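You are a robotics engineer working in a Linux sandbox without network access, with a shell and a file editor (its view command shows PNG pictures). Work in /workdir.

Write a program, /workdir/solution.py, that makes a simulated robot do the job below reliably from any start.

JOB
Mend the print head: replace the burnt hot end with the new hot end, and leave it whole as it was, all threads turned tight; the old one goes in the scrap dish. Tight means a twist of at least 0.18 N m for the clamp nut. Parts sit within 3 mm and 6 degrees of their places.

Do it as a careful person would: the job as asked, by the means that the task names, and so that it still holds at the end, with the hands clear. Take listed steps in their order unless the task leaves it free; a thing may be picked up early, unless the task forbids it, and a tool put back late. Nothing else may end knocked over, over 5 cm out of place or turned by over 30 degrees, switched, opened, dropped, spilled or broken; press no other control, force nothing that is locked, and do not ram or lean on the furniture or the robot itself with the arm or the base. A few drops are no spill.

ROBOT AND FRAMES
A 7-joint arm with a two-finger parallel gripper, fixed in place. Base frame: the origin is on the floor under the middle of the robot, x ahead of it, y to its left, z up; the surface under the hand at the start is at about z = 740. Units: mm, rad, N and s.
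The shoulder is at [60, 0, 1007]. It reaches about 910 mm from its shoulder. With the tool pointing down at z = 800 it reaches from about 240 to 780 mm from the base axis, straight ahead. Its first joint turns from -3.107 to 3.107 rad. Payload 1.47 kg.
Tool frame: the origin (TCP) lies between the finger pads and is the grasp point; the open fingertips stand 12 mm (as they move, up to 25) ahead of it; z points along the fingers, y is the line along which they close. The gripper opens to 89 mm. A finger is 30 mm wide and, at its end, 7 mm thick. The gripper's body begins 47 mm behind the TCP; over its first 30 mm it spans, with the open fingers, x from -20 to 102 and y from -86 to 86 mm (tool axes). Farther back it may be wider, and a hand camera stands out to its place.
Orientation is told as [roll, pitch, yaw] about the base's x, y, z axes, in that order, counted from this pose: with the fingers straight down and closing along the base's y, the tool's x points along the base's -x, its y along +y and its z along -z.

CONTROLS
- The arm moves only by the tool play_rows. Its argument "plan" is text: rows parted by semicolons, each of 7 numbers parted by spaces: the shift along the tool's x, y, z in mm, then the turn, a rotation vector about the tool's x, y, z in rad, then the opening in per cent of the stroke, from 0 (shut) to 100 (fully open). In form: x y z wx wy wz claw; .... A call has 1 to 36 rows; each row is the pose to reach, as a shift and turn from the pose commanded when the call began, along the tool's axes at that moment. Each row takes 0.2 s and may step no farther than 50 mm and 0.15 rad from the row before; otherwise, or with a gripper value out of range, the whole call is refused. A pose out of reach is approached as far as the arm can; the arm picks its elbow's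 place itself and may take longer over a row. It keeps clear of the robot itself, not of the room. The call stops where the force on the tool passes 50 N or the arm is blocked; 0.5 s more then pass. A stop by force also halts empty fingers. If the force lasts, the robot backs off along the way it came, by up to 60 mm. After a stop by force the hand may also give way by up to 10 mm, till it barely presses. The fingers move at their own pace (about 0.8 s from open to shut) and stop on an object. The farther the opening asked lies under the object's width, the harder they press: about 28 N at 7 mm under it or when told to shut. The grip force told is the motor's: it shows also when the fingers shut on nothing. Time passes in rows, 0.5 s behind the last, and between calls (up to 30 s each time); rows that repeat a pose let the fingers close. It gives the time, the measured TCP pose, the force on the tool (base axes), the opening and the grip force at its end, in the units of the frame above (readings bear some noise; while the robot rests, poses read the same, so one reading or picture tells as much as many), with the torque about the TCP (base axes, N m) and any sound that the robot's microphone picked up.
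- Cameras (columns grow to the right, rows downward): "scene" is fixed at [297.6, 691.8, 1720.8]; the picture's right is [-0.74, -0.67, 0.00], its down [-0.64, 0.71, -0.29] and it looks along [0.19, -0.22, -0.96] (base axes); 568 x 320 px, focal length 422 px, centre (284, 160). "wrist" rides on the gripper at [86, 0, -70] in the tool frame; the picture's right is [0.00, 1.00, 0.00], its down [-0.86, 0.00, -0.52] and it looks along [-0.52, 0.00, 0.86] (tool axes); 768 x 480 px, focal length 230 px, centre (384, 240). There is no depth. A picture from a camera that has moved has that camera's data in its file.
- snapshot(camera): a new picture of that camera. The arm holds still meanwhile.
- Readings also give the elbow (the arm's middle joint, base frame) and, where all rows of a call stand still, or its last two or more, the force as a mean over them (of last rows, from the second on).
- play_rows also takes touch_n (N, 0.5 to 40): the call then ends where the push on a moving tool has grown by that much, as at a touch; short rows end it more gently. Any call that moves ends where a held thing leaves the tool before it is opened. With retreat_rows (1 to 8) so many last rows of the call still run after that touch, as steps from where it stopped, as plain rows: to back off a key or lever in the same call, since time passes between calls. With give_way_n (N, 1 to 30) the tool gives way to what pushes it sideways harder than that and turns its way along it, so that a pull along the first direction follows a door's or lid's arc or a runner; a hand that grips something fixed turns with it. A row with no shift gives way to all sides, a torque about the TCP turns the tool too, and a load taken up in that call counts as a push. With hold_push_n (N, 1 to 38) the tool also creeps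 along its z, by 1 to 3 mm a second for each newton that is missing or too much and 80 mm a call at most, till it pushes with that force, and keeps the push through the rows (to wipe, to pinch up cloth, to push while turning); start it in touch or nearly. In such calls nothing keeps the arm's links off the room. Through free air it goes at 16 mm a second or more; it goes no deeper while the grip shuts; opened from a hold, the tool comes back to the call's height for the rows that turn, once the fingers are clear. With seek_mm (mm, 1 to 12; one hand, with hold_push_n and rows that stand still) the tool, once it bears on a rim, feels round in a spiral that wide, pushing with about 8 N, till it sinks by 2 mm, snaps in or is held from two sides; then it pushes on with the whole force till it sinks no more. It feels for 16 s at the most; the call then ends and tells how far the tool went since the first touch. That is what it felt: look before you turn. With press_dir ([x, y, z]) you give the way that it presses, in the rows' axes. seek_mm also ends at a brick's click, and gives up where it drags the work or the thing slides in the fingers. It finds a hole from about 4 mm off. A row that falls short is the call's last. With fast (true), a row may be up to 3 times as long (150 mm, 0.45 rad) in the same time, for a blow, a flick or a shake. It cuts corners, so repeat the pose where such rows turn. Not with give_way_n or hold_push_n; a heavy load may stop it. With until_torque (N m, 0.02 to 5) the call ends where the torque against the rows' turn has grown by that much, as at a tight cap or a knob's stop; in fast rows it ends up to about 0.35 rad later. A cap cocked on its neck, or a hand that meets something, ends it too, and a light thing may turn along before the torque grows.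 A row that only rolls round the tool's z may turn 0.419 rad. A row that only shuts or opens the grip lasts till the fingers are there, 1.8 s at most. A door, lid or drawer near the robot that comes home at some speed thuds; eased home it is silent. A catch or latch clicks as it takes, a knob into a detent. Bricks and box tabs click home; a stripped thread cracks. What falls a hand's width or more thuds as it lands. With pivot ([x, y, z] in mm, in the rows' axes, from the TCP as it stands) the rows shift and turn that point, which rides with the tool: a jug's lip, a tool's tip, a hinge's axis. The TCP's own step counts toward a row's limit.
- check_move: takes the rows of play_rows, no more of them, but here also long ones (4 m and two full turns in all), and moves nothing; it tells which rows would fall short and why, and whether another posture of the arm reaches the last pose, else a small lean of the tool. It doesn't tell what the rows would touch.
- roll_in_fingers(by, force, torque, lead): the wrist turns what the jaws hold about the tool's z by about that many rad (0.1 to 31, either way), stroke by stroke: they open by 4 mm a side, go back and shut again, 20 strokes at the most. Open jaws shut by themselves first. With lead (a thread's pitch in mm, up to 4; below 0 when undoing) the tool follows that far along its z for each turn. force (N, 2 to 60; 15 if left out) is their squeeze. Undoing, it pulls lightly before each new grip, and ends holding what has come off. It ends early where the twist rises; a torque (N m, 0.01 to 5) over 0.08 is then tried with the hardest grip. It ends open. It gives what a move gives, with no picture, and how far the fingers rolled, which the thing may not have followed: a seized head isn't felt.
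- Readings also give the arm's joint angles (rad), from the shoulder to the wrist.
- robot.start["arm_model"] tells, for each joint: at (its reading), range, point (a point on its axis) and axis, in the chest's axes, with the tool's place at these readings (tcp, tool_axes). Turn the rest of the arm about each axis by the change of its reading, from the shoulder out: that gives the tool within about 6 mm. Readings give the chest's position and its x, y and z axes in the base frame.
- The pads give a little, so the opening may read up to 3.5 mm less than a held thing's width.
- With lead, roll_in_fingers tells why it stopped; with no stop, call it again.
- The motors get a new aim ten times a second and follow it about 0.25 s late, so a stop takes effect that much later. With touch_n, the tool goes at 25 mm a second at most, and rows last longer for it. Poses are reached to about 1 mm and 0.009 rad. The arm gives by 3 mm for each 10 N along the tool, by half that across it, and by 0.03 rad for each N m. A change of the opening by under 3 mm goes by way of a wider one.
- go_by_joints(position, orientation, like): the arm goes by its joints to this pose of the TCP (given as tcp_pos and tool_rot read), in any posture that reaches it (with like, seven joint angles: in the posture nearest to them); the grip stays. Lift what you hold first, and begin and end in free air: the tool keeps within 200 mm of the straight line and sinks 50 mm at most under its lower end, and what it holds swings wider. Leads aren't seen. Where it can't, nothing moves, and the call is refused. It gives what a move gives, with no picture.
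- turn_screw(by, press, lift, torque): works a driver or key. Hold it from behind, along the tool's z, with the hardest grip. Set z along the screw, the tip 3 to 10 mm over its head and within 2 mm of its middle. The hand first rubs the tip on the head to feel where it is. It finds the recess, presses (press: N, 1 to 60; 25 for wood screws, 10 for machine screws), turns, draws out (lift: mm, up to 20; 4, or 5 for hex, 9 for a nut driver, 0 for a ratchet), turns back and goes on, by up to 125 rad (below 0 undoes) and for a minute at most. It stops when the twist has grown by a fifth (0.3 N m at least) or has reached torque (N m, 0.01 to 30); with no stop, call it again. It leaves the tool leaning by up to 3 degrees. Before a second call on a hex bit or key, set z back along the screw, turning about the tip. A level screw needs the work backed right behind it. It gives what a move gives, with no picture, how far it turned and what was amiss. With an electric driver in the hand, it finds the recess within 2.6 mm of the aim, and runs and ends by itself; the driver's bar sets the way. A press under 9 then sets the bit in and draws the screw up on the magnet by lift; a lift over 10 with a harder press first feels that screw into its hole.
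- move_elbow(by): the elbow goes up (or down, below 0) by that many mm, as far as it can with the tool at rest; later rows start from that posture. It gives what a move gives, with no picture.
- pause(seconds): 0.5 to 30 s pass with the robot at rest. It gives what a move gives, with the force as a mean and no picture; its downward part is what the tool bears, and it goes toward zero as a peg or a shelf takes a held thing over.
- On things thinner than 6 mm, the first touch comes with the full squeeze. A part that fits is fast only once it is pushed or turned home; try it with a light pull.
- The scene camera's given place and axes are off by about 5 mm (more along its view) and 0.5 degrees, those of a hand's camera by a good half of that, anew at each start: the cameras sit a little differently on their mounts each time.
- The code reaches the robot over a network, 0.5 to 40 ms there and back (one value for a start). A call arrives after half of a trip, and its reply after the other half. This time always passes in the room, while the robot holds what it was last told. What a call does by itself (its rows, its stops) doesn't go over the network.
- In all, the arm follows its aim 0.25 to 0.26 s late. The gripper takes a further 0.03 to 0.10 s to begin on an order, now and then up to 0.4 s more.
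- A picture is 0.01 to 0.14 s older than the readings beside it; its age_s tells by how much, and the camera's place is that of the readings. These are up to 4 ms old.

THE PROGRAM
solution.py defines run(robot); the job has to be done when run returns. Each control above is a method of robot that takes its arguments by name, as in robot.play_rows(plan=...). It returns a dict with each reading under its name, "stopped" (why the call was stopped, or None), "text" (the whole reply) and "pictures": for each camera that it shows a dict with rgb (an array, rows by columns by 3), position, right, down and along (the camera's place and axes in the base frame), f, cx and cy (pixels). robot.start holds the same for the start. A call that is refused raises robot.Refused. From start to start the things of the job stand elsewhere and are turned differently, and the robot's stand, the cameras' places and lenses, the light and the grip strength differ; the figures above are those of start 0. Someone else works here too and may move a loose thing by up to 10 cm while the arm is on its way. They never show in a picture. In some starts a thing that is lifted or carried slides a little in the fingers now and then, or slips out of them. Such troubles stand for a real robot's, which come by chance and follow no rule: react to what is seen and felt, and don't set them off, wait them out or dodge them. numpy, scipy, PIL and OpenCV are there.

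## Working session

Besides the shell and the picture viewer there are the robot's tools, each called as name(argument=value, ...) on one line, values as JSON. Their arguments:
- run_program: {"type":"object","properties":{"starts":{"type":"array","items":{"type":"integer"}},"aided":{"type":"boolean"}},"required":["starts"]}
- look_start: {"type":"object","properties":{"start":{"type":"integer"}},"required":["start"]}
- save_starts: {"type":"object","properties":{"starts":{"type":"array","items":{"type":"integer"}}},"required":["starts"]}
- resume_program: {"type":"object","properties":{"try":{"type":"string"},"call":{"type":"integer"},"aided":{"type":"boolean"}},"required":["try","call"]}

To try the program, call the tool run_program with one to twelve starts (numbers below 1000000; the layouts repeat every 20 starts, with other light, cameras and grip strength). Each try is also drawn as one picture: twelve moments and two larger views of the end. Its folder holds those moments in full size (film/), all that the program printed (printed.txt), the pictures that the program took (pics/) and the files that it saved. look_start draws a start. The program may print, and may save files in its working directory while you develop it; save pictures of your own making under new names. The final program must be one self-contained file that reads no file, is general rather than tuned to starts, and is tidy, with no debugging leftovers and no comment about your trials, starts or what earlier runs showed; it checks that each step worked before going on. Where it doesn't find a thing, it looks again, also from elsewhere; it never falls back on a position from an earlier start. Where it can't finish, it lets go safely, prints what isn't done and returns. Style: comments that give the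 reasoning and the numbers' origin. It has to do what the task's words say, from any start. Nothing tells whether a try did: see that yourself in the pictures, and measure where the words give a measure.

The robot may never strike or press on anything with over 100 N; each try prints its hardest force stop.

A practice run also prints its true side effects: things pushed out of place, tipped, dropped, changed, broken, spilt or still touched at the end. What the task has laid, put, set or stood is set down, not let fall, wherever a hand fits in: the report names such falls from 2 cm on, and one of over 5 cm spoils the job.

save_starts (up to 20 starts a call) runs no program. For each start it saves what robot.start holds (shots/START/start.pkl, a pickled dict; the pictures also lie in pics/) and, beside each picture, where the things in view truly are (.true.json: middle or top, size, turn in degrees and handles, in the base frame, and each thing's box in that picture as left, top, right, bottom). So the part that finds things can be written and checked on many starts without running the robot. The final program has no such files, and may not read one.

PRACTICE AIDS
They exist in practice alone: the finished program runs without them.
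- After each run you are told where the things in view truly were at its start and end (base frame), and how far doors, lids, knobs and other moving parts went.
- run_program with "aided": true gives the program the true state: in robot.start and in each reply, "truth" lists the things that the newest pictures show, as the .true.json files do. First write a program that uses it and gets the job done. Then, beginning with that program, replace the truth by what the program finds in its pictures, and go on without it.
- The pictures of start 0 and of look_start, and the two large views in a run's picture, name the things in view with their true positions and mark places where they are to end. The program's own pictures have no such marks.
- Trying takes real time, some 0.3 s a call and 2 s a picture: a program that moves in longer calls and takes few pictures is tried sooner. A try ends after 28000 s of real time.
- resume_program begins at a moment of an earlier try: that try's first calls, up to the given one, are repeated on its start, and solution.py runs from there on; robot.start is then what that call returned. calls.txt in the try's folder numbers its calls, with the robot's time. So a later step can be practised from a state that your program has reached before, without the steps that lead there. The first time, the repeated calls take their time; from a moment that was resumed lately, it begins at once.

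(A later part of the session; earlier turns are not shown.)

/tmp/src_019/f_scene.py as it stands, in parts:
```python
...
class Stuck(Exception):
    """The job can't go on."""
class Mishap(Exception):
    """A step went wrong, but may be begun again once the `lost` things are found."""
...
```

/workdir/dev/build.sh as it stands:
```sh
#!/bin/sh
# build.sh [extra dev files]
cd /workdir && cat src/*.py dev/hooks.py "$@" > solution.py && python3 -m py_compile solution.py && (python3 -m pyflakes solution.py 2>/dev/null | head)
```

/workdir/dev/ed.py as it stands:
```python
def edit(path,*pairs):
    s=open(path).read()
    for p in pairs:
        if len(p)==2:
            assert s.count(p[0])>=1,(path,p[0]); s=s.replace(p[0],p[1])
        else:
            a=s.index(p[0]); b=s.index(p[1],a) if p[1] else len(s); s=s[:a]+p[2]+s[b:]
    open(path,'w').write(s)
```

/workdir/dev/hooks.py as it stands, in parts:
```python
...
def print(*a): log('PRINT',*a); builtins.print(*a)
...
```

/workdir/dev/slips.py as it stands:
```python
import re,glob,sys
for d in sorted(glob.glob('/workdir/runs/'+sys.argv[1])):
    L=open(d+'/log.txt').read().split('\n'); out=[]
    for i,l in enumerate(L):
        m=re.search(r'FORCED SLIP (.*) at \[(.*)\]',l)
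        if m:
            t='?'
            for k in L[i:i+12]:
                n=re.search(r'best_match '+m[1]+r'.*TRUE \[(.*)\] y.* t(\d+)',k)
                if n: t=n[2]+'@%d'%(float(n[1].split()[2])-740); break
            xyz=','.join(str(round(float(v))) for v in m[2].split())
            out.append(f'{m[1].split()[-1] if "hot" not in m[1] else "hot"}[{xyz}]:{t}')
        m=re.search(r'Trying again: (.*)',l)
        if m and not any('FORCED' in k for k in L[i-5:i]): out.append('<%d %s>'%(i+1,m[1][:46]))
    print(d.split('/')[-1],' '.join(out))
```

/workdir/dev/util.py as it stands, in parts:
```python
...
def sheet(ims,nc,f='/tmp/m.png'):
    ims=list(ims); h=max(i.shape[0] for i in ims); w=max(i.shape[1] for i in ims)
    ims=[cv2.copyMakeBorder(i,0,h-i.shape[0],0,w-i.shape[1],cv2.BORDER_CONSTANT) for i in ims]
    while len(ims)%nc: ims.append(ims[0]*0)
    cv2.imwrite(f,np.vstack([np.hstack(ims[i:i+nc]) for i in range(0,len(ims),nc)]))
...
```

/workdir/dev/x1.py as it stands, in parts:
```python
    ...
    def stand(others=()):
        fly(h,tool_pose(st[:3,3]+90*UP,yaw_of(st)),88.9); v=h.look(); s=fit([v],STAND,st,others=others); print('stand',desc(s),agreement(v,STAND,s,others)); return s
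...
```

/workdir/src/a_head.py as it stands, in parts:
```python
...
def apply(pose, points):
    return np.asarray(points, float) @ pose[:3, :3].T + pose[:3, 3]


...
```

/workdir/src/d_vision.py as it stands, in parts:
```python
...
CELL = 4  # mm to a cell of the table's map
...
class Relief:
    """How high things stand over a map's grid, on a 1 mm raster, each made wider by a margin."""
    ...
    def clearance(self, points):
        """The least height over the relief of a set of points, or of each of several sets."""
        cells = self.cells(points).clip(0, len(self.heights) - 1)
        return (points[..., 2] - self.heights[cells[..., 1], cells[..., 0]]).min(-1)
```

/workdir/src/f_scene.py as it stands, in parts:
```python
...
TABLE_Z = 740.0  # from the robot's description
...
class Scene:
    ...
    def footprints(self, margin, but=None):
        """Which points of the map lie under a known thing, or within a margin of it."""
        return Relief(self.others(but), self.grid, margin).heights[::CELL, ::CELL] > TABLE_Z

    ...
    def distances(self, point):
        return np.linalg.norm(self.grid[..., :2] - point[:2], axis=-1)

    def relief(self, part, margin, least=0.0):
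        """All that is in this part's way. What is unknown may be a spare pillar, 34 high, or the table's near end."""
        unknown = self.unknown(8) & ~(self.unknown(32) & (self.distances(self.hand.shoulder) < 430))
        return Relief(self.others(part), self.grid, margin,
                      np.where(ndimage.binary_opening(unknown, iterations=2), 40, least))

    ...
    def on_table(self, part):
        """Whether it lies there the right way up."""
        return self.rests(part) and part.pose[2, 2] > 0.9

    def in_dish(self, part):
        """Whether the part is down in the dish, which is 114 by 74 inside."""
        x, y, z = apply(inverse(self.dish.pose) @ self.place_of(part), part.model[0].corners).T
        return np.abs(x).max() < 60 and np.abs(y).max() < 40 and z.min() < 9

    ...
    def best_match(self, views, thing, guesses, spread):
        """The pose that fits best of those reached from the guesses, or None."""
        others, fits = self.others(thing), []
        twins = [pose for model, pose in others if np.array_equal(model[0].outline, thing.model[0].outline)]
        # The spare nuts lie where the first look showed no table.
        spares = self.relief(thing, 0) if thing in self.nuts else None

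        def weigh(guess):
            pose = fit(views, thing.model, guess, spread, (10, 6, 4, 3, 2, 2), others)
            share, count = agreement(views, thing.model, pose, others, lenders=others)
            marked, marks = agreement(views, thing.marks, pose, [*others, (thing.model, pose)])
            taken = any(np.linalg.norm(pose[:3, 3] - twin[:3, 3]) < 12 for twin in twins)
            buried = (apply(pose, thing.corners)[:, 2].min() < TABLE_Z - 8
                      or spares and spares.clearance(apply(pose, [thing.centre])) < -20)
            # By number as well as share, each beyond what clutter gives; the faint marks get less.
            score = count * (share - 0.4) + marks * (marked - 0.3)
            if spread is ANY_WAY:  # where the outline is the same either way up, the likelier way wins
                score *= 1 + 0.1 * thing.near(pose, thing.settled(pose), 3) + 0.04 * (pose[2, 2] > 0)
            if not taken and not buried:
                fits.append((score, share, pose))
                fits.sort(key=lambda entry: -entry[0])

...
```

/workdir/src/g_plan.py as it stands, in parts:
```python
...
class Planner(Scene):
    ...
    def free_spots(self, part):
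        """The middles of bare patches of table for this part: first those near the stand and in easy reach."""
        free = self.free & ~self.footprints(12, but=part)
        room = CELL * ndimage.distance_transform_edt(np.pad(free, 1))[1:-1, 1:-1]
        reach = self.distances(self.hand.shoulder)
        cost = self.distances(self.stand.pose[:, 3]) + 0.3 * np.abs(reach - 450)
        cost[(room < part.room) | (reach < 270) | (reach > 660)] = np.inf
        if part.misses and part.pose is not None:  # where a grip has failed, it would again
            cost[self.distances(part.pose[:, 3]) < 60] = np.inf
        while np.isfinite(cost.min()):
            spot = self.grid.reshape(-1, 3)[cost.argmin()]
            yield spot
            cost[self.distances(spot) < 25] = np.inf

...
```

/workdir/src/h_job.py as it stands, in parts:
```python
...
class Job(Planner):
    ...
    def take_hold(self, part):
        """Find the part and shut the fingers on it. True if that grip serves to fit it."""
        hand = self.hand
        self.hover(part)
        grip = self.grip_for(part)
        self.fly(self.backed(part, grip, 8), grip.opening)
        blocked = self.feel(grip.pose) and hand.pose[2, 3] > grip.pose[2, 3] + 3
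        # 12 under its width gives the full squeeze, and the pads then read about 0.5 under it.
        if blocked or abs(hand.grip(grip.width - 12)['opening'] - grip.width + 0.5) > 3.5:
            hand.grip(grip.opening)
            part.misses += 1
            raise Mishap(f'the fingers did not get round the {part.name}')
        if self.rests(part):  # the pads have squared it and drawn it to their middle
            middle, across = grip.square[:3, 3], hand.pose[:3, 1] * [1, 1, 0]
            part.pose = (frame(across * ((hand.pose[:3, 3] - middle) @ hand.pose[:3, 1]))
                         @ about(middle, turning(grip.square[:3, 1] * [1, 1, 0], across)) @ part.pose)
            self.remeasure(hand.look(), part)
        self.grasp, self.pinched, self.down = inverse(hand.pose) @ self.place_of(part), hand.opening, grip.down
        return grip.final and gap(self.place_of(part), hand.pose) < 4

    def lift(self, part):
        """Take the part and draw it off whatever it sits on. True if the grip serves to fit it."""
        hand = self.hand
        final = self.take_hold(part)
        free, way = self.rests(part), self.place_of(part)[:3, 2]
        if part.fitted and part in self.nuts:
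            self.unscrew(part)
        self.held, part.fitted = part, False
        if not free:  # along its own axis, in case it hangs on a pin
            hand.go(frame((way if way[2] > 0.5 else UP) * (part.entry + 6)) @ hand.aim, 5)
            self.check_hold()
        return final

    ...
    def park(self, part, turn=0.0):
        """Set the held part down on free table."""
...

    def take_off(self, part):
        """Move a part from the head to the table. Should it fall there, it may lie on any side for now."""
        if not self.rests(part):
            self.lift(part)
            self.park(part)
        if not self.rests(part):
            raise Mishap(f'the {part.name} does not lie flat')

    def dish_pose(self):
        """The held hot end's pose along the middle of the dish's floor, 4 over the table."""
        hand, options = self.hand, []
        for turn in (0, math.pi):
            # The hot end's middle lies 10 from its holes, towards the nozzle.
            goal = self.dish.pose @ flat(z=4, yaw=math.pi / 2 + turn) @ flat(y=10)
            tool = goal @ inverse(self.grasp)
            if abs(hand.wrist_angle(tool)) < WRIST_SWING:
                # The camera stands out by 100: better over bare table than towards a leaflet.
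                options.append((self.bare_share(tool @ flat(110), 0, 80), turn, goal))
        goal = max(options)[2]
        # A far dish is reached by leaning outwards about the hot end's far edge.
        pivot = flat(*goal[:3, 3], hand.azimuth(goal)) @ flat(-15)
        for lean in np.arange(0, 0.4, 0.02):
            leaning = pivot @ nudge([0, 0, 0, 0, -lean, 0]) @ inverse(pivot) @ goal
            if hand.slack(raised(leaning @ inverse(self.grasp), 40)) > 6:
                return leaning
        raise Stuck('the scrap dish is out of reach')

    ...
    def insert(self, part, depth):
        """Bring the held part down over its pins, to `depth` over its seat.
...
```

```bash
cd /workdir; sed -n '55,140p' runs/029_start13/log.txt | grep -vE "  pic.* stand|look_round (stand|scrap)|scrap dish|look_round second nut$" | cut -c1-210 | head -44; python3 - <<'E'
import sys; sys.path.insert(0,'/workdir/dev')
from util import *
ims=[]
for r,ns in (('029_start13',(512,514,516)),('029_start6',(64,66,68))):
    import os
    fs=sorted(glob.glob(f'/workdir/runs/{r}/v*.png')); N=[int(f[-7:-4]) for f in fs]
    k=[i for i,n in enumerate(N) if n>=ns[0]-1][0]
    ims+=[cv2.imread(f)[60:400,150:620] for f in fs[k:k+3]]; print(N[k:k+3])
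sheet(ims,3)
E
```

```text
[393|583] Trying again: the second nut slipped out of the fingers.
[403|610]   -> best_match second nut [551.2  278.   756.44] y-5.5 t169.7 (0.8404255319148937, 94) TRUE [552.25 277.88 755.89] y94.0 t172
[403|610]   -> look_round second nut True fitted False [551.2  278.   756.44] y-5.5 t169.7 stand [618.28 239.28 740.  ] y-98.6 t0.0
[403|610] #122 take_off second nut
[429|625]   pic127 second nut [551.2  278.   756.44] y-5.5 t169.7 d[0. 0. 0.] ag 0.00/0 REJECTED TRUE [444.25 254.88 753.89] y84.0 t0
[440|649]   -> best_match second nut [551.29 278.   756.53] y-2.9 t172.1 (0.8111111111111111, 90) TRUE [551.96 278.08 755.93] y94.0 t172
[440|649]   -> look_round second nut True fitted False [551.29 278.   756.53] y-2.9 t172.1 stand [618.36 239.19 740.  ] y-98.6 t0.0
[463|663]   pic137 second nut [551.29 278.   756.53] y-2.9 t172.1 d[0. 0. 0.] ag 0.00/0 REJECTED TRUE [443.96 255.08 753.93] y84.0 t0
[463|667]    #138 play_rows {'touch_n': 4.0} [563.9, 279.1, 794.5] F [0.7, -0.5, 0.4] o 37.1 q7 -2.552 stopped in row 3: touch
[465|667] Trying again: something is in the way.
[497|717]   -> best_match second nut [551.22 278.42 755.84] y-3.6 t171.7 (0.7888888888888889, 90) TRUE [551.22 278.99 755.93] y94.0 t172
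[497|717]   -> look_round second nut True fitted False [551.22 278.42 755.84] y-3.6 t171.7 stand [618.57 239.37 740.  ] y-98.4 t0.0
[497|717] #156 take_off second nut
[523|735]   pic160 second nut [551.22 278.42 755.84] y-3.6 t171.7 d[0. 0. 0.] ag 0.00/4 REJECTED TRUE [443.22 255.99 753.93] y84.0 t0
[534|756]   -> best_match second nut [551.26 278.22 756.19] y-12.5 t173.3 (0.8111111111111111, 90) TRUE [551.81 278.11 755.95] y94.0 t172
[534|756]   -> look_round second nut True fitted False [551.26 278.22 756.19] y-12.5 t173.3 stand [618.6  239.34 740.  ] y-98.3 t0.0
[553|770]   pic169 second nut [552.07 278.17 756.19] y-33.0 t173.3 d[ 0.8  -0.12 -0.09] ag 0.79/38  TRUE [551.8  277.82 755.95] y94.0 t172
[564|782]    #173 play_rows {'touch_n': 4.0} [565.0, 274.9, 776.7] F [0.3, 0.4, 0.7] o 37.5 q7 -2.169 stopped in row 4: touch
[566|783] Trying again: the fingers did not get round the second nut.
[576|809]   -> best_match second nut [551.16 278.19 756.19] y-32.5 t172.1 (0.7888888888888889, 90) TRUE [551.96 277.9  755.93] y94.0 t172
[576|809]   -> look_round second nut True fitted False [551.16 278.19 756.19] y-32.5 t172.1 stand [618.47 239.32 740.  ] y-98.4 t0.0
[576|809] #180 take_off second nut
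[596|821]   pic183 second nut [552.   277.94 756.19] y-32.5 t172.1 d[ 0.83 -0.23 -0.12] ag 0.81/36  TRUE [551.96 277.9  755.93] y94.0 t172
[598|825]    #185 play_rows {'touch_n': 4.0} [562.1, 277.3, 776.9] F [-0.4, -0.1, 1.1] o 36.8 q7 0.654 stopped in row 3: touch
[601|826] Trying again: the fingers did not get round the second nut.
[612|846]   -> best_match second nut [551.14 278.37 756.01] y-29.7 t173.2 (0.8241758241758241, 91) TRUE [551.81 278.17 755.95] y94.0 t172
[612|846]   -> look_round second nut True fitted False [551.14 278.37 756.01] y-29.7 t173.2 stand [618.46 239.39 740.  ] y-98.4 t0.0
[612|846] #192 take_off second nut
[624|855]    #194 play_rows {'touch_n': 4.0} [558.1, 278.4, 817.8] F [-0.8, 0.5, 0.7] o 37.6 q7 -1.569 stopped in row 17: touch
[628|855] Trying again: something is in the way.
[659|893]   -> best_match second nut [551.28 278.54 755.61] y-21.2 t170.1 (0.8152173913043478, 92) TRUE [551.55 279.07 755.9 ] y94.0 t172
[659|893]   -> look_round second nut True fitted False [551.28 278.54 755.61] y-21.2 t170.1 stand [618.56 239.25 740.  ] y-98.4 t0.0
[659|893] #212 take_off second nut
[677|905]    #215 play_rows {'touch_n': 4.0} [548.8, 288.8, 816.7] F [0.3, 0.0, 0.2] o 37.7 q7 -1.963 stopped in row 17: touch
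[681|905] Trying again: something is in the way.
[712|949]   -> best_match second nut [551.44 278.48 755.84] y1.4 t172.8 (0.7912087912087912, 91) TRUE [551.87 278.9  755.95] y94.0 t172
[712|949]   -> look_round second nut True fitted False [551.44 278.48 755.84] y1.4 t172.8 stand [618.51 239.43 740.  ] y-98.3 t0.0
[712|949] #233 take_off second nut
[732|962]    #236 play_rows {'touch_n': 4.0} [549.9, 283.6, 821.5] F [-0.6, -0.6, 0.9] o 37.3 q7 -1.477 stopped in row 16: touch
[736|962] Trying again: something is in the way.
[767|1006]   -> best_match second nut [551.54 278.55 756.  ] y-0.9 t172.8 (0.8064516129032258, 93) TRUE [551.88 279.05 755.94] y94.0 t172
[767|1006]   -> look_round second nut True fitted False [551.54 278.55 756.  ] y-0.9 t172.8 stand [618.45 239.3  740.  ] y-98.3 t0.0
[767|1006] #254 take_off second nut
[787|1025]    #257 play_rows {'touch_n': 4.0} [548.6, 283.0, 821.8] F [-0.6, -0.1, 0.5] o 36.4 q7 -1.607 stopped in row 16: touch
[512, 514, 516]
[64, 66, 68]
```

View /tmp/m.png

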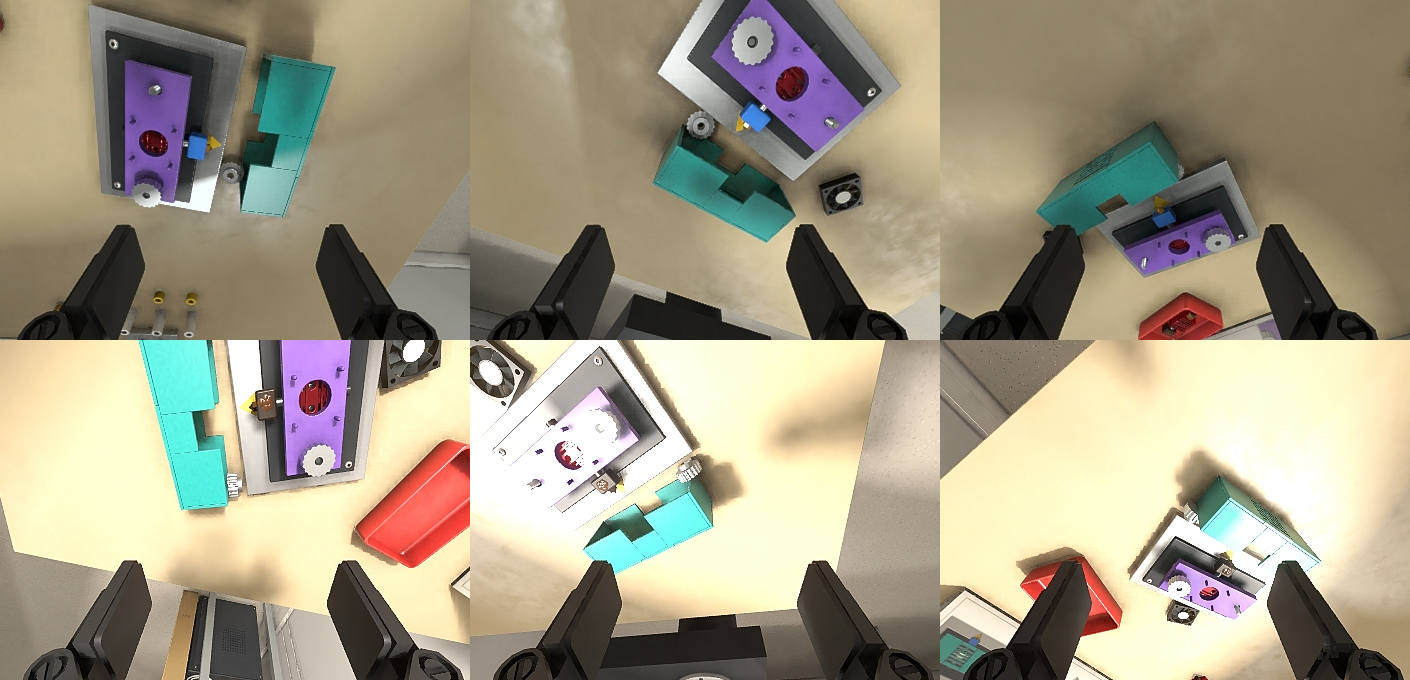

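```bash
cd /workdir; cat > /tmp/e5.py <<'E'
import sys; sys.path.insert(0,'/workdir/dev')
from ed import edit
edit('src/h_job.py',("    def take_off(self","    def dish_pose",'''    def take_off(self, part):
        """Move a part from the head to the table, where it is to lie upright and with room all round."""
        for _ in range(8):
            if self.on_table(part) and not self.crowded(part):
                return
            self.lift(part)
            self.park(part)
        raise Stuck(f'the {part.name} does not come to lie upright')

'''),
("""        final = self.take_hold(part)
""","""        try:
            final = self.take_hold(part)
        except Mishap:
            part.misses += 1
            raise
"""),
("""            part.misses += 1
            raise Mishap(f'the fingers did not""","""            raise Mishap(f'the fingers did not"""))
edit('src/f_scene.py',("    def in_dish(self",'''    def crowded(self, part):
        """Whether something stands in the room that the part and the fingers need."""
        return self.footprints(0, but=part)[self.distances(part.pose[:, 3]) < part.room].any()

    def in_dish(self'''),
("        spares = self.relief(thing, 0) if thing in self.nuts else None\n","        spares = self.relief(thing, 0) if thing in self.nuts else None\n        support = Relief(others, self.grid, thing.size)\n"),
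("            buried = (apply(pose","            # By number",'''            corners = apply(pose, thing.corners)
            absurd = (corners[:, 2].min() < TABLE_Z - 8 or support.clearance(corners) > 10
                      or spares and spares.clearance(apply(pose, [thing.centre])) < -20)
'''),
("if not taken and not buried:","if not taken and not absurd:"))
edit('src/g_plan.py',("        free = self.free & ~self.footprints(12, but=part)","        if part.misses",'''        free = np.pad(self.free & ~self.footprints(12, but=part), 1)
        room = CELL * ndimage.distance_transform_edt(free)[1:-1, 1:-1]
        reach, away = self.distances(self.hand.shoulder), self.distances(self.stand.pose[:, 3])
        # What slips mostly lands beside the stand, so a lane stays open round that.
        cost = np.abs(away - 130 - part.room) + 0.3 * np.abs(reach - 450)
        cost[(room < part.room) | (reach < 270) | (reach > 660)] = np.inf
'''),("first those near the stand and in easy reach","first those handy to the stand and the arm"))
E
python3 /tmp/e5.py; cat dev/r1.py | head -40
```

```text
# offline: rerun the matching of look_round on saved views
import sys,time,pickle,glob; sys.path.insert(0,'/workdir/dev')
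from util import *
from multiprocessing import Pool
cv2.setNumThreads(1)
S=src(); N={'stand':'print head stand','cowl':'fan cowl','fan':'cooling fan','first nut':'clamp nut','second nut':'clamp nut'}
class R: start=pickle.load(open('/workdir/shots/0/start.pkl','rb'))
def cases(pat):
    out=[]
    for d in sorted(glob.glob('/workdir/runs/'+pat)):
        V=pickle.load(open(d+'/views.pkl','rb')); L=[v for v in V if v['ctx'] and v['ctx'][-1][0]=='look_round']; seen=set()
        for i in range(0,len(L)-2,3):
            name=L[i]['ctx'][-1][1]
            if name in('stand','scrap dish'): continue
            c=L[i]['places'][name][:3,3]
            T=[t for v in L[i:i+3] for t in v['truth'] if t['name']==N.get(name,name) and 'centre' in t]
            T=[t for t in T if not any(k!=name and N.get(k)==N.get(name,1) and np.linalg.norm(np.array(t['centre'][:2])-p[:2,3])<5 for k,p in L[i]['places'].items())]
            t=min(T,key=lambda t:np.linalg.norm(np.array(t['centre'][:2])-c[:2])) if T else None
            key=(name,None if t is None else (tuple(np.round(np.array(t['centre'])/25)),t['tilt']))
            if key in seen: continue
            seen.add(key); out.append((d.split('/')[-1],[v['n'] for v in L[i:i+3]],name,t))
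    return out
def scene(rec):
    j=S['Job'](R)
    for t in j.things: t.pose=rec['places'][t.name]; t.fitted=t.name in rec['fitted']
    return j
def one(c):
    run,ns,name,t=c; V=views(S,run,ns); vs=[V[n] for n in ns]; j=scene(vs[0].rec); th=[x for x in j.things if x.name==name][0]
    j.grid=S['level_grid'](j.stand.pose[:2,3],440,4,740); j.free=cv2.imread(f'/workdir/runs/{run}/free.png',0)[::-1]>0; th.pose=j.place_of(th)
    it=iter(vs); j.look_from=lambda *a: next(it); t0=time.time(); ok=j.look_round(th); dt=time.time()-t0
    p=j.place_of(th); mid=S['apply'](p,(th.corners.min(0)+th.corners.max(0))/2); tilt=math.degrees(math.acos(np.clip(p[2,2],-1,1)))
    e=np.linalg.norm(mid-t['centre']) if t else -1; a=S['agreement'](vs,th.model,p,j.others(th))
    tt=t and (min(t['tilt'],180-t['tilt']) if 'hot' in name else t['tilt'])
    bad=not ok and (not t or t['centre'][2]<850 and np.linalg.norm(np.array(t['centre'][:2])-vs[0].rec['places'][name][:2,3])<150) or ok and (a[0]<0.7 and not t or e>(7 if th.fitted else 3) or (t and abs(tilt-tt)>9))
    return bad,f'{run} {ns[0]} {name}: {ok} fitted {th.fitted} z{mid[2]-740:.0f} t{tilt:.0f} ag{a[0]:.2f}/{a[1]} err {e:.1f} true {t and (t["centre"][2]-740,t["tilt"])} {dt:.0f}s',dt
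if __name__=='__main__':
    C=[c for pat in sys.argv[1].split(',') for c in cases(pat) if len(sys.argv)<3 or sys.argv[2] in c[2] or sys.argv[2]=='odd' and (not c[3] or c[3]['tilt']>60)]
    with Pool(2) as P: r=P.map(one,C,1)
    for bad,l,dt in r:
        if bad or 'odd' in sys.argv or 'None' in l and 't0 ' not in l or 'False fitted' in l: print('BAD' if bad else '   ',l)
```

```bash
cd /workdir; dev/build.sh dev/y4.py; (OMP_NUM_THREADS=1 nice python3 dev/r1.py '019_*,020_*,029_*' > /tmp/r1.txt 2>&1 &) ; sleep 1
```

```text
(no output)
```

run_program(starts=[6,13,19,16,5,17], aided=true)

```text
start 6: the program ran to its end; ended at 939 s after 362 calls; force stops 0; side effects: ph nut0 on the floor; picture: runs/030_start6/film.png
truly, at the start (base frame, mm): print head stand middle [573.0, 46.0, 765.0], turned -65.0 degrees; new hot end middle [726.0, 319.0, 747.0], turned 171.0 degrees; cooling fan middle [573.0, 46.0, 785.0], turned -65.0 degrees; fan cowl middle [573.0, 46.0, 779.0], turned -65.0 degrees; burnt hot end middle [564.0, 42.0, 765.0], turned -65.0 degrees; dish top [747.0, -16.0, 744.0], turned -103.0 degrees; scrap dish middle [747.0, -16.0, 754.0], turned -103.0 degrees
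truly, at the end (base frame, mm): print head stand middle [573.0, 46.0, 765.0], turned -65.0 degrees; new hot end middle [564.0, 42.0, 765.0], turned -65.0 degrees; clamp bar middle [572.0, 46.0, 780.0], turned -64.0 degrees; cooling fan middle [414.0, 126.0, 745.0], turned -161.0 degrees; clamp nut middle [442.0, -22.0, 747.0], turned 27.0 degrees; fan cowl middle [468.0, -137.0, 761.0], turned -72.0 degrees; burnt hot end middle [749.0, -17.0, 751.0], turned 166.0 degrees; dish top [747.0, -16.0, 744.0], turned -103.0 degrees; scrap dish middle [747.0, -16.0, 754.0], turned -103.0 degrees
Stopped: the first nut is nowhere to be seen. Not done: fit the first nut; fit the second nut; fit the fan; fit the cowl.

start 13: the program ran to its end; ended at 1260 s after 487 calls; force stops 0; side effects: none; picture: runs/030_start13/film.png
truly, at the start (base frame, mm): print head stand middle [619.0, 239.0, 765.0], turned -99.0 degrees; new hot end middle [596.0, 408.0, 747.0], turned 73.0 degrees; cooling fan middle [619.0, 239.0, 785.0], turned -99.0 degrees; fan cowl middle [619.0, 239.0, 779.0], turned -99.0 degrees; burnt hot end middle [610.0, 241.0, 765.0], turned -99.0 degrees; dish top [792.0, 119.0, 744.0], turned -76.0 degrees
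truly, at the end (base frame, mm): print head stand middle [619.0, 239.0, 765.0], turned -99.0 degrees; new hot end middle [609.0, 241.0, 765.0], turned -99.0 degrees; clamp bar middle [619.0, 240.0, 780.0], turned -99.0 degrees; cooling fan middle [496.0, 107.0, 745.0], turned -106.0 degrees; clamp nut middle [617.0, 241.0, 785.0], turned 36.0 degrees; clamp nut middle [487.0, 352.0, 747.0], turned -104.0 degrees; fan cowl middle [411.0, 284.0, 761.0], turned 99.0 degrees; burnt hot end middle [792.0, 117.0, 751.0], turned -166.0 degrees; dish top [792.0, 119.0, 744.0], turned -76.0 degrees; scrap dish middle [792.0, 119.0, 754.0], turned -76.0 degrees; short spacer middle [595.0, 510.0, 745.0], turned -90.0 degrees; thumb nut middle [750.0, 510.0, 747.0], turned -90.0 degrees; pillar middle [645.0, 560.0, 757.0], turned -90.0 degrees; pillar middle [595.0, 560.0, 757.0], turned -90.0 degrees; print head leaflet middle [968.0, 123.0, 873.0], turned -89.0 degrees; pillar middle [695.0, 560.0, 757.0], turned -90.0 degrees
Stopped: the same step keeps going wrong. Not done: fit the first nut; fit the second nut; fit the fan; fit the cowl.

start 19: the program ran to its end; ended at 893 s after 297 calls; force stops 0; side effects: none; picture: runs/030_start19/film.png
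truly, at the start (base frame, mm): print head stand middle [598.0, 96.0, 765.0], turned -126.0 degrees; new hot end middle [641.0, 398.0, 747.0], turned 12.0 degrees; clamp bar middle [598.0, 96.0, 780.0], turned -126.0 degrees; cooling fan middle [598.0, 96.0, 785.0], turned -126.0 degrees; fan cowl middle [598.0, 96.0, 779.0], turned -126.0 degrees; burnt hot end middle [590.0, 102.0, 765.0], turned -126.0 degrees; dish top [781.0, 119.0, 744.0], turned -64.0 degrees
truly, at the end (base frame, mm): print head stand middle [598.0, 96.0, 765.0], turned -126.0 degrees; new hot end middle [641.0, 398.0, 747.0], turned 12.0 degrees; clamp bar middle [566.0, 300.0, 748.0], turned -106.0 degrees; cooling fan middle [458.0, 208.0, 745.0], turned -117.0 degrees; clamp nut middle [431.0, 133.0, 747.0], turned -7.0 degrees; clamp nut middle [457.0, 8.0, 747.0], turned -51.0 degrees; fan cowl middle [512.0, -66.0, 761.0], turned -149.0 degrees; burnt hot end middle [693.0, 108.0, 754.0], turned -37.0 degrees; dish top [780.0, 121.0, 744.0], turned -63.0 degrees; scrap dish middle [780.0, 121.0, 754.0], turned -63.0 degrees; print head leaflet middle [983.0, 118.0, 873.0], turned -90.0 degrees; long spacer middle [695.0, 510.0, 751.0], turned -90.0 degrees
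Stopped: the same step keeps going wrong. Not done: put the burnt hot end into the scrap dish; fit the new hot end; fit the clamp bar; fit the first nut; fit the second nut; fit the fan; fit the cowl.

start 16: the program ran to its end; ended at 119 s after 53 calls; force stops 0; side effects: none; picture: runs/030_start16/film.png
truly, at the start (base frame, mm): print head stand middle [567.0, 86.0, 765.0], turned -59.0 degrees; new hot end middle [716.0, 314.0, 747.0], turned -102.0 degrees; clamp bar middle [567.0, 86.0, 780.0], turned -59.0 degrees; cooling fan middle [567.0, 86.0, 785.0], turned -59.0 degrees; fan cowl middle [567.0, 86.0, 779.0], turned -59.0 degrees; burnt hot end middle [559.0, 81.0, 765.0], turned -59.0 degrees; dish top [732.0, 62.0, 744.0], turned -102.0 degrees; short spacer middle [545.0, 510.0, 745.0], turned -90.0 degrees; short spacer middle [595.0, 510.0, 745.0], turned -90.0 degrees; pillar middle [545.0, 560.0, 757.0], turned -90.0 degrees; long spacer middle [645.0, 510.0, 751.0], turned -90.0 degrees; pillar middle [595.0, 560.0, 757.0], turned -90.0 degrees; scrap dish middle [732.0, 62.0, 754.0], turned -102.0 degrees
truly, at the end (base frame, mm): print head stand middle [567.0, 86.0, 765.0], turned -59.0 degrees; new hot end middle [716.0, 314.0, 747.0], turned -102.0 degrees; clamp bar middle [567.0, 86.0, 780.0], turned -59.0 degrees; cooling fan middle [567.0, 86.0, 785.0], turned -59.0 degrees; clamp nut middle [545.0, 124.0, 787.0], turned -59.0 degrees; clamp nut middle [590.0, 48.0, 787.0], turned -59.0 degrees; fan cowl middle [451.0, 416.0, 761.0], turned -13.0 degrees; burnt hot end middle [559.0, 81.0, 765.0], turned -59.0 degrees; dish top [732.0, 62.0, 744.0], turned -102.0 degrees; short spacer middle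 [545.0, 510.0, 745.0], turned -90.0 degrees; pillar middle [545.0, 560.0, 757.0], turned -90.0 degrees; short spacer middle [595.0, 510.0, 745.0], turned -90.0 degrees; pillar middle [595.0, 560.0, 757.0], turned -90.0 degrees; long spacer middle [645.0, 510.0, 751.0], turned -90.0 degrees; pillar middle [645.0, 560.0, 757.0], turned -90.0 degrees; thumb nut middle [700.0, 510.0, 747.0], turned -90.0 degrees
Stopped: the cowl can not be set down. Not done: take off the cowl; take off the fan; take off the first nut; take off the second nut; take off the clamp bar; put the burnt hot end into the scrap dish; fit the new hot end; fit the clamp bar; fit the first nut; fit the second nut; fit the fan; fit the cowl.
While setting down: there is no free table for the cowl.

start 5: the program ran to its end; ended at 1803 s after 730 calls; force stops 0; side effects: none; picture: runs/030_start5/film.png
truly, at the start (base frame, mm): print head stand middle [720.0, 237.0, 765.0], turned -86.0 degrees; new hot end middle [625.0, 385.0, 747.0], turned -169.0 degrees; cooling fan middle [720.0, 237.0, 785.0], turned -86.0 degrees; fan cowl middle [720.0, 237.0, 779.0], turned -86.0 degrees; burnt hot end middle [710.0, 237.0, 765.0], turned -86.0 degrees; dish top [641.0, 9.0, 744.0], turned -74.0 degrees; scrap dish middle [641.0, 9.0, 754.0], turned -74.0 degrees
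truly, at the end (base frame, mm): print head stand middle [745.0, 263.0, 765.0], turned -75.0 degrees; new hot end middle [736.0, 260.0, 765.0], turned -75.0 degrees; clamp bar middle [745.0, 262.0, 780.0], turned -76.0 degrees; cooling fan middle [745.0, 262.0, 785.0], turned -75.0 degrees; clamp nut middle [734.0, 305.0, 787.0], turned -65.0 degrees; clamp nut middle [757.0, 220.0, 787.0], turned 152.0 degrees; fan cowl middle [552.0, 178.0, 761.0], turned -76.0 degrees; burnt hot end middle [643.0, 2.0, 751.0], turned 16.0 degrees; dish top [641.0, 9.0, 744.0], turned -74.0 degrees; scrap dish middle [641.0, 9.0, 754.0], turned -74.0 degrees; print head leaflet middle [919.0, 147.0, 873.0], turned -93.0 degrees; short spacer middle [545.0, 560.0, 745.0], turned -90.0 degrees; short spacer middle [595.0, 560.0, 745.0], turned -90.0 degrees; long spacer middle [645.0, 560.0, 751.0], turned -90.0 degrees
Stopped: the same step keeps going wrong. Not done: fit the cowl.

start 17: the program ran to its end; ended at 1795 s after 624 calls; force stops 0; side effects: none; picture: runs/030_start17/film.png
truly, at the start (base frame, mm): print head stand middle [720.0, 162.0, 765.0], turned -89.0 degrees; new hot end middle [541.0, 201.0, 747.0], turned -61.0 degrees; cooling fan middle [720.0, 162.0, 785.0], turned -89.0 degrees; fan cowl middle [720.0, 162.0, 779.0], turned -89.0 degrees; burnt hot end middle [710.0, 162.0, 765.0], turned -89.0 degrees; dish top [766.0, -72.0, 744.0], turned -56.0 degrees; scrap dish middle [766.0, -72.0, 754.0], turned -56.0 degrees
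truly, at the end (base frame, mm): print head stand middle [719.0, 162.0, 765.0], turned -90.0 degrees; new hot end middle [709.0, 161.0, 765.0], turned -90.0 degrees; clamp bar middle [719.0, 162.0, 780.0], turned -90.0 degrees; cooling fan middle [719.0, 162.0, 785.0], turned 90.0 degrees; fan cowl middle [719.0, 162.0, 779.0], turned 91.0 degrees; burnt hot end middle [765.0, -72.0, 751.0], turned 33.0 degrees; dish top [766.0, -72.0, 744.0], turned -56.0 degrees; print head leaflet middle [955.0, 6.0, 873.0], turned -89.0 degrees; scrap dish middle [766.0, -72.0, 754.0], turned -56.0 degrees; long spacer middle [696.0, 411.0, 751.0], turned -90.0 degrees; thumb nut middle [750.0, 410.0, 747.0], turned -90.0 degrees; short spacer middle [645.0, 410.0, 745.0], turned -90.0 degrees; short spacer middle [595.0, 410.0, 745.0], turned -90.0 degrees; pillar middle [695.0, 460.0, 757.0], turned -90.0 degrees; pillar middle [745.0, 460.0, 757.0], turned -90.0 degrees; pillar middle [645.0, 460.0, 757.0], turned -90.0 degrees
The new hot end is in, the head is whole and tight, and the burnt one is in the scrap dish.
```

```bash
cd /workdir; python3 dev/slips.py '030_*' | sed -E 's/the fingers did not get round/MISS/g; s/something is in the way/WAY/g' | cut -c1-700; echo; cut -c1-200 runs/030_start16/log.txt | sed -n '5,40p'; cat /tmp/r1.txt | cut -c1-150 | tail -20
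```

```text
030_start13 cowl[117,-49,62]:90@27 fan[104,-70,38]:18@6 nut[142,-22,34]:0@0 nut[23,-24,59]:140@19 bar[112,39,59]:11@12 hot[12,25,59]:0@18 <116 the burnt hot end slipped out of the fingers.> hot[-67,-24,59]:0@18 bar[143,49,34]:0@0 nut[-16,-4,59]:90@44 <196 MISS the first nut.> <203 MISS the first nut.> <210 MISS the first nut.> <217 MISS the first nut.> <224 MISS the first nut.> <231 MISS the first nut.> <238 MISS the first nut.> <245 MISS the first nut.> <252 MISS the first nut.> <259 MISS the first nut.> <266 MISS the first nut.>
030_start16 cowl[-140,-21,62]:9@9
030_start17 cowl[0,0,62]:0@18 fan[33,-25,62]:180@0 nut[-64,-34,59]:? <62 MISS the first nut.> <69 MISS the first nut.> nut[-45,-78,36]:? bar[-94,-182,34]:? hot[15,3,59]:? <138 the burnt hot end slipped out of the fingers.> hot[-8,-28,59]:17@14 bar[-61,-116,48]:7@7 nut[-98,-41,48]:0@0 nut[-76,-104,48]:0@0 fan[131,-99,34]:180@10 cowl[22,-52,62]:90@27
030_start19 cowl[196,25,34]:0@0 fan[-2,-45,62]:26@37 nut[-28,-22,59]:0@40 nut[160,-61,34]:0@0 bar[-10,-10,59]:0@32 hot[-77,76,37]:33@8 <106 MISS the burnt hot en> <113 MISS the burnt hot en> <120 MISS the burnt hot en> <127 MISS the burnt hot en> <134 MISS the burnt hot en> <141 MISS the burnt hot en> <148 MISS the burnt hot en> <155 MISS the burnt hot en> <162 MISS the burnt hot en> <169 MISS the burnt hot en> <176 MISS the burnt hot en>
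030_start5 cowl[35,-107,34]:180@42 fan[-29,-78,48]:0@0 nut[9,-116,34]:0@0 nut[-9,-131,34]:90@6 bar[87,-96,47]:0@0 hot[40,-18,59]:0@18 hot[-83,-48,59]:17@8 bar[183,-202,50]:0@0 nut[-44,0,47]:? nut[-4,-118,34]:0@0 fan[-25,-64,60]:19@6 cowl[28,-97,62]:14@15 <266 the stand is not where it was.> <290 the arm fell short of a pose.> <306 the arm fell short of a pose.> <325 the arm fell short of a pose.> <341 the arm fell short of a pose.> <357 the arm fell short of a pose.> <373 the arm fell short of a pose.> <389 the arm fell short of a pose.> <405 the arm fell short of a pose.> <421 the arm fell short of a pose.> <437 the arm fell short of a pose.>
030_start6 cowl[25,-35,62]:180@42 fan[86,-46,62]:180@10 nut[84,-59,47]:0@12 nut[1,-158,34]:0@0 bar[-13,7,59]:0@32 hot[65,59,59]:0@0 hot[6,124,35]:0@0 bar[-118,68,48]:0@0 nut[7,-23,57]:0@0

[22|34] #14 take_off cowl
[29|40]   pic17 stand [566.77  86.49 740.  ] y-59.0 t0.0 d[-0.49 -0.3   0.  ] ag 0.97/193  TRUE [567.   86.  739.5] y-59.0 t0
[29|40]   pic17 cowl [566.93  86.51 758.  ] y-59.1 t0.0 d[0.06 0.14 0.  ] ag 0.99/148  TRUE [567.  86. 758.] y-59.0 t0
[32|45]    #20 play_rows {} [566.0, 86.8, 794.6] F [0.14, 0.26, 0.14] o 55.4 q7 -1.963 heard: pop
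[33|45]   -> take_hold cowl True tool [566.   86.8 794.6] lean 0 grasp [-0.67  0.65 36.6 ] down [-0. -0. -1.] o 55.4 q [ 0.2  0.4 -0.   2.1  0.   0.7 -2. ]
[36|50] #21 park cowl
[36|51] FORCED SLIP cowl at [-139.91  -21.04   62.01] row 11 of 18
[40|56] Trying again: the cowl slipped out of the fingers.
[40|56] #22 look_round cowl
[50|69]   -> spot_stand [597.79  35.33 740.  ] y-58.7 t0.0
[50|70]   -> spot_stand [567.19  86.34 740.  ] y-59.1 t0.0
[50|72]   -> spot_stand [561.44  95.59 740.  ] y-59.1 t0.0
[50|100]   -> best_match cowl [471.87 187.33 749.23] y146.8 t8.3 (0.9481981981981982, 444) TRUE [471.58 187.42 749.22] y-33.0 t9
[50|100]   -> look_round cowl True fitted False [471.87 187.33 749.23] y-33.2 t8.3 stand [567.11  86.32 740.  ] y-59.1 t0.0
[50|100] #28 take_off cowl
[74|119]   pic32 cowl [471.28 187.39 749.23] y-33.2 t8.3 d[-0.52 -0.27  0.08] ag 0.91/120  TRUE [471.58 187.42 749.22] y-33.0 t9
[80|126]   -> take_hold cowl False tool [482.6 180.  786.1] lean 3 grasp [15.31 -0.06 36.16] down [ 0.  0. -1.] o 55.6 q [ 0.2  0.3  0.2  2.3 -0.2  0.6 -2. ]
[82|130] #36 park cowl
[85|138]    #39 play_rows {'touch_n': 4.0} [448.3, 240.8, 806.6] F [0.0, 0.3, -1.0] o 55.6 q7 -2.213 stopped in row 3: touch
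[86|138]   -> set_down False 32.1 lean 6 q [ 0.3  0.3  0.2  2.2  0.   0.7 -2.2]
[93|152]    #42 play_rows {'touch_n': 4.0} [449.0, -102.7, 803.3] F [-0.3, -0.1, -1.3] o 55.6 q7 -2.313 stopped in row 3: touch
[95|152]   -> set_down False 28.8 lean 6 q [-0.1  0.1 -0.2  2.4  0.2  0.7 -2.3]
[99|163]    #44 play_rows {'touch_n': 4.0} [370.7, 93.6, 802.6] F [-1.1, 0.0, -0.9] o 55.6 q7 -2.337 stopped in row 3: touch
[100|163]   -> set_down False 28.1 lean 6 q [ 0.2 -0.1  0.1  2.7  0.2  0.6 -2.3]
[108|178]    #48 play_rows {'touch_n': 4.0} [600.3, 303.3, 802.5] F [-0.5, 0.3, 0.4] o 55.6 q7 -2.133 stopped in row 3: touch
[109|178]   -> set_down False 27.9 lean 5 q [ 0.3  0.7  0.2  1.5 -0.1  1.  -2.1]
[109|178] PRINT Stopped: the cowl can not be set down. Not done: take off the cowl; take off the fan; take off the first nut; take off the second nut; take off the clamp bar; put the burnt hot end int
[109|178] #48 park cowl
[112|188]    #50 play_rows {'touch_n': 4.0} [477.0, 412.4, 802.1] F [-0.2, 0.7, -1.2] o 55.6 q7 -2.091 stopped in row 3: touch
[114|188]   -> set_down False 27.6 lean 6 q [ 0.5  0.6  0.3  1.7 -0.1  0.9 -2.1]
[114|188] PRINT While setting down: there is no free table for the cowl.
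[114|190]    #51 play_rows {'touch_n': 3} [477.3, 410.9, 802.0] F [0.5, 0.2, 0.4] o 55.6 q7 -2.094 stopped in row 3: touch
[118|192] end
    019_start43 215 second nut: True fitted False z7 t180 ag0.99/150 err -1.0 true None 18s
    019_start43 244 clamp bar: True fitted False z50 t48 ag0.88/505 err -1.0 true None 9s
    019_start43 273 burnt hot end: True fitted False z13 t27 ag0.86/400 err -1.0 true None 17s
    019_start43 317 new hot end: True fitted False z28 t18 ag0.92/400 err -1.0 true None 18s
    019_start43 402 first nut: True fitted False z12 t152 ag0.97/150 err -1.0 true None 11s
    019_start45 145 second nut: True fitted False z7 t180 ag0.81/150 err -1.0 true None 18s
BAD 019_start48 145 burnt hot end: False fitted False z84 t0 ag0.14/406 err 69.7 true (22.0, 159) 33s
    020_start50 88 first nut: True fitted False z13 t90 ag0.89/70 err -1.0 true None 11s
    020_start52 160 second nut: True fitted False z7 t180 ag0.94/150 err -1.0 true None 37s
    020_start52 344 clamp bar: False fitted False z16 t22 ag0.01/498 err 130.0 true (140.0, 8) 47s
    020_start52 353 clamp bar: False fitted False z14 t12 ag0.51/265 err 130.4 true (140.0, 8) 64s
    020_start52 362 clamp bar: False fitted False z12 t2 ag0.39/266 err 132.8 true (140.0, 7) 55s
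    020_start54 186 second nut: True fitted False z7 t180 ag0.97/150 err -1.0 true None 18s
    020_start55 63 first nut: False fitted False z42 t0 ag0.01/150 err 207.9 true (13.0, 90) 25s
    020_start56 89 second nut: False fitted False z74 t0 ag0.07/150 err 1328.0 true (-727.0, 90) 20s
BAD 020_start56 99 second nut: False fitted False z14 t30 ag0.09/150 err -1.0 true None 12s
BAD 029_start2 39 fan: True fitted False z37 t178 ag0.85/140 err 99.5 true (45.0, 0) 16s
BAD 029_start4 120 second nut: True fitted False z7 t97 ag0.70/64 err 182.3 true (13.0, 90) 24s
BAD 029_start6 64 first nut: False fitted False z70 t0 ag0.10/150 err 61.4 true (13.0, 90) 25s
188 cases 5 bad; time 18.69066543528374 64.1986026763916
```

```bash
cd /workdir; ls runs/030_start16/film; python3 - <<'E'
import sys; sys.path.insert(0,'/workdir/dev')
from util import *
fs=sorted(glob.glob('/workdir/runs/030_start16/film/*.png'))
ims=[cv2.imread('/workdir/runs/030_start16/v032.png')[60:460,100:740]]+[cv2.imread(f) for f in fs[8:11]]
print([i.shape for i in ims]); sheet(ims,2)
E
```

```text
00_0s.png
01_9s.png
02_15s.png
03_28s.png
04_33s.png
05_46s.png
06_69s.png
07_82s.png
08_91s.png
09_105s.png
10_113s.png
11_119s.png
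[(400, 640, 3), (400, 640, 3), (400, 640, 3), (400, 640, 3)]
```

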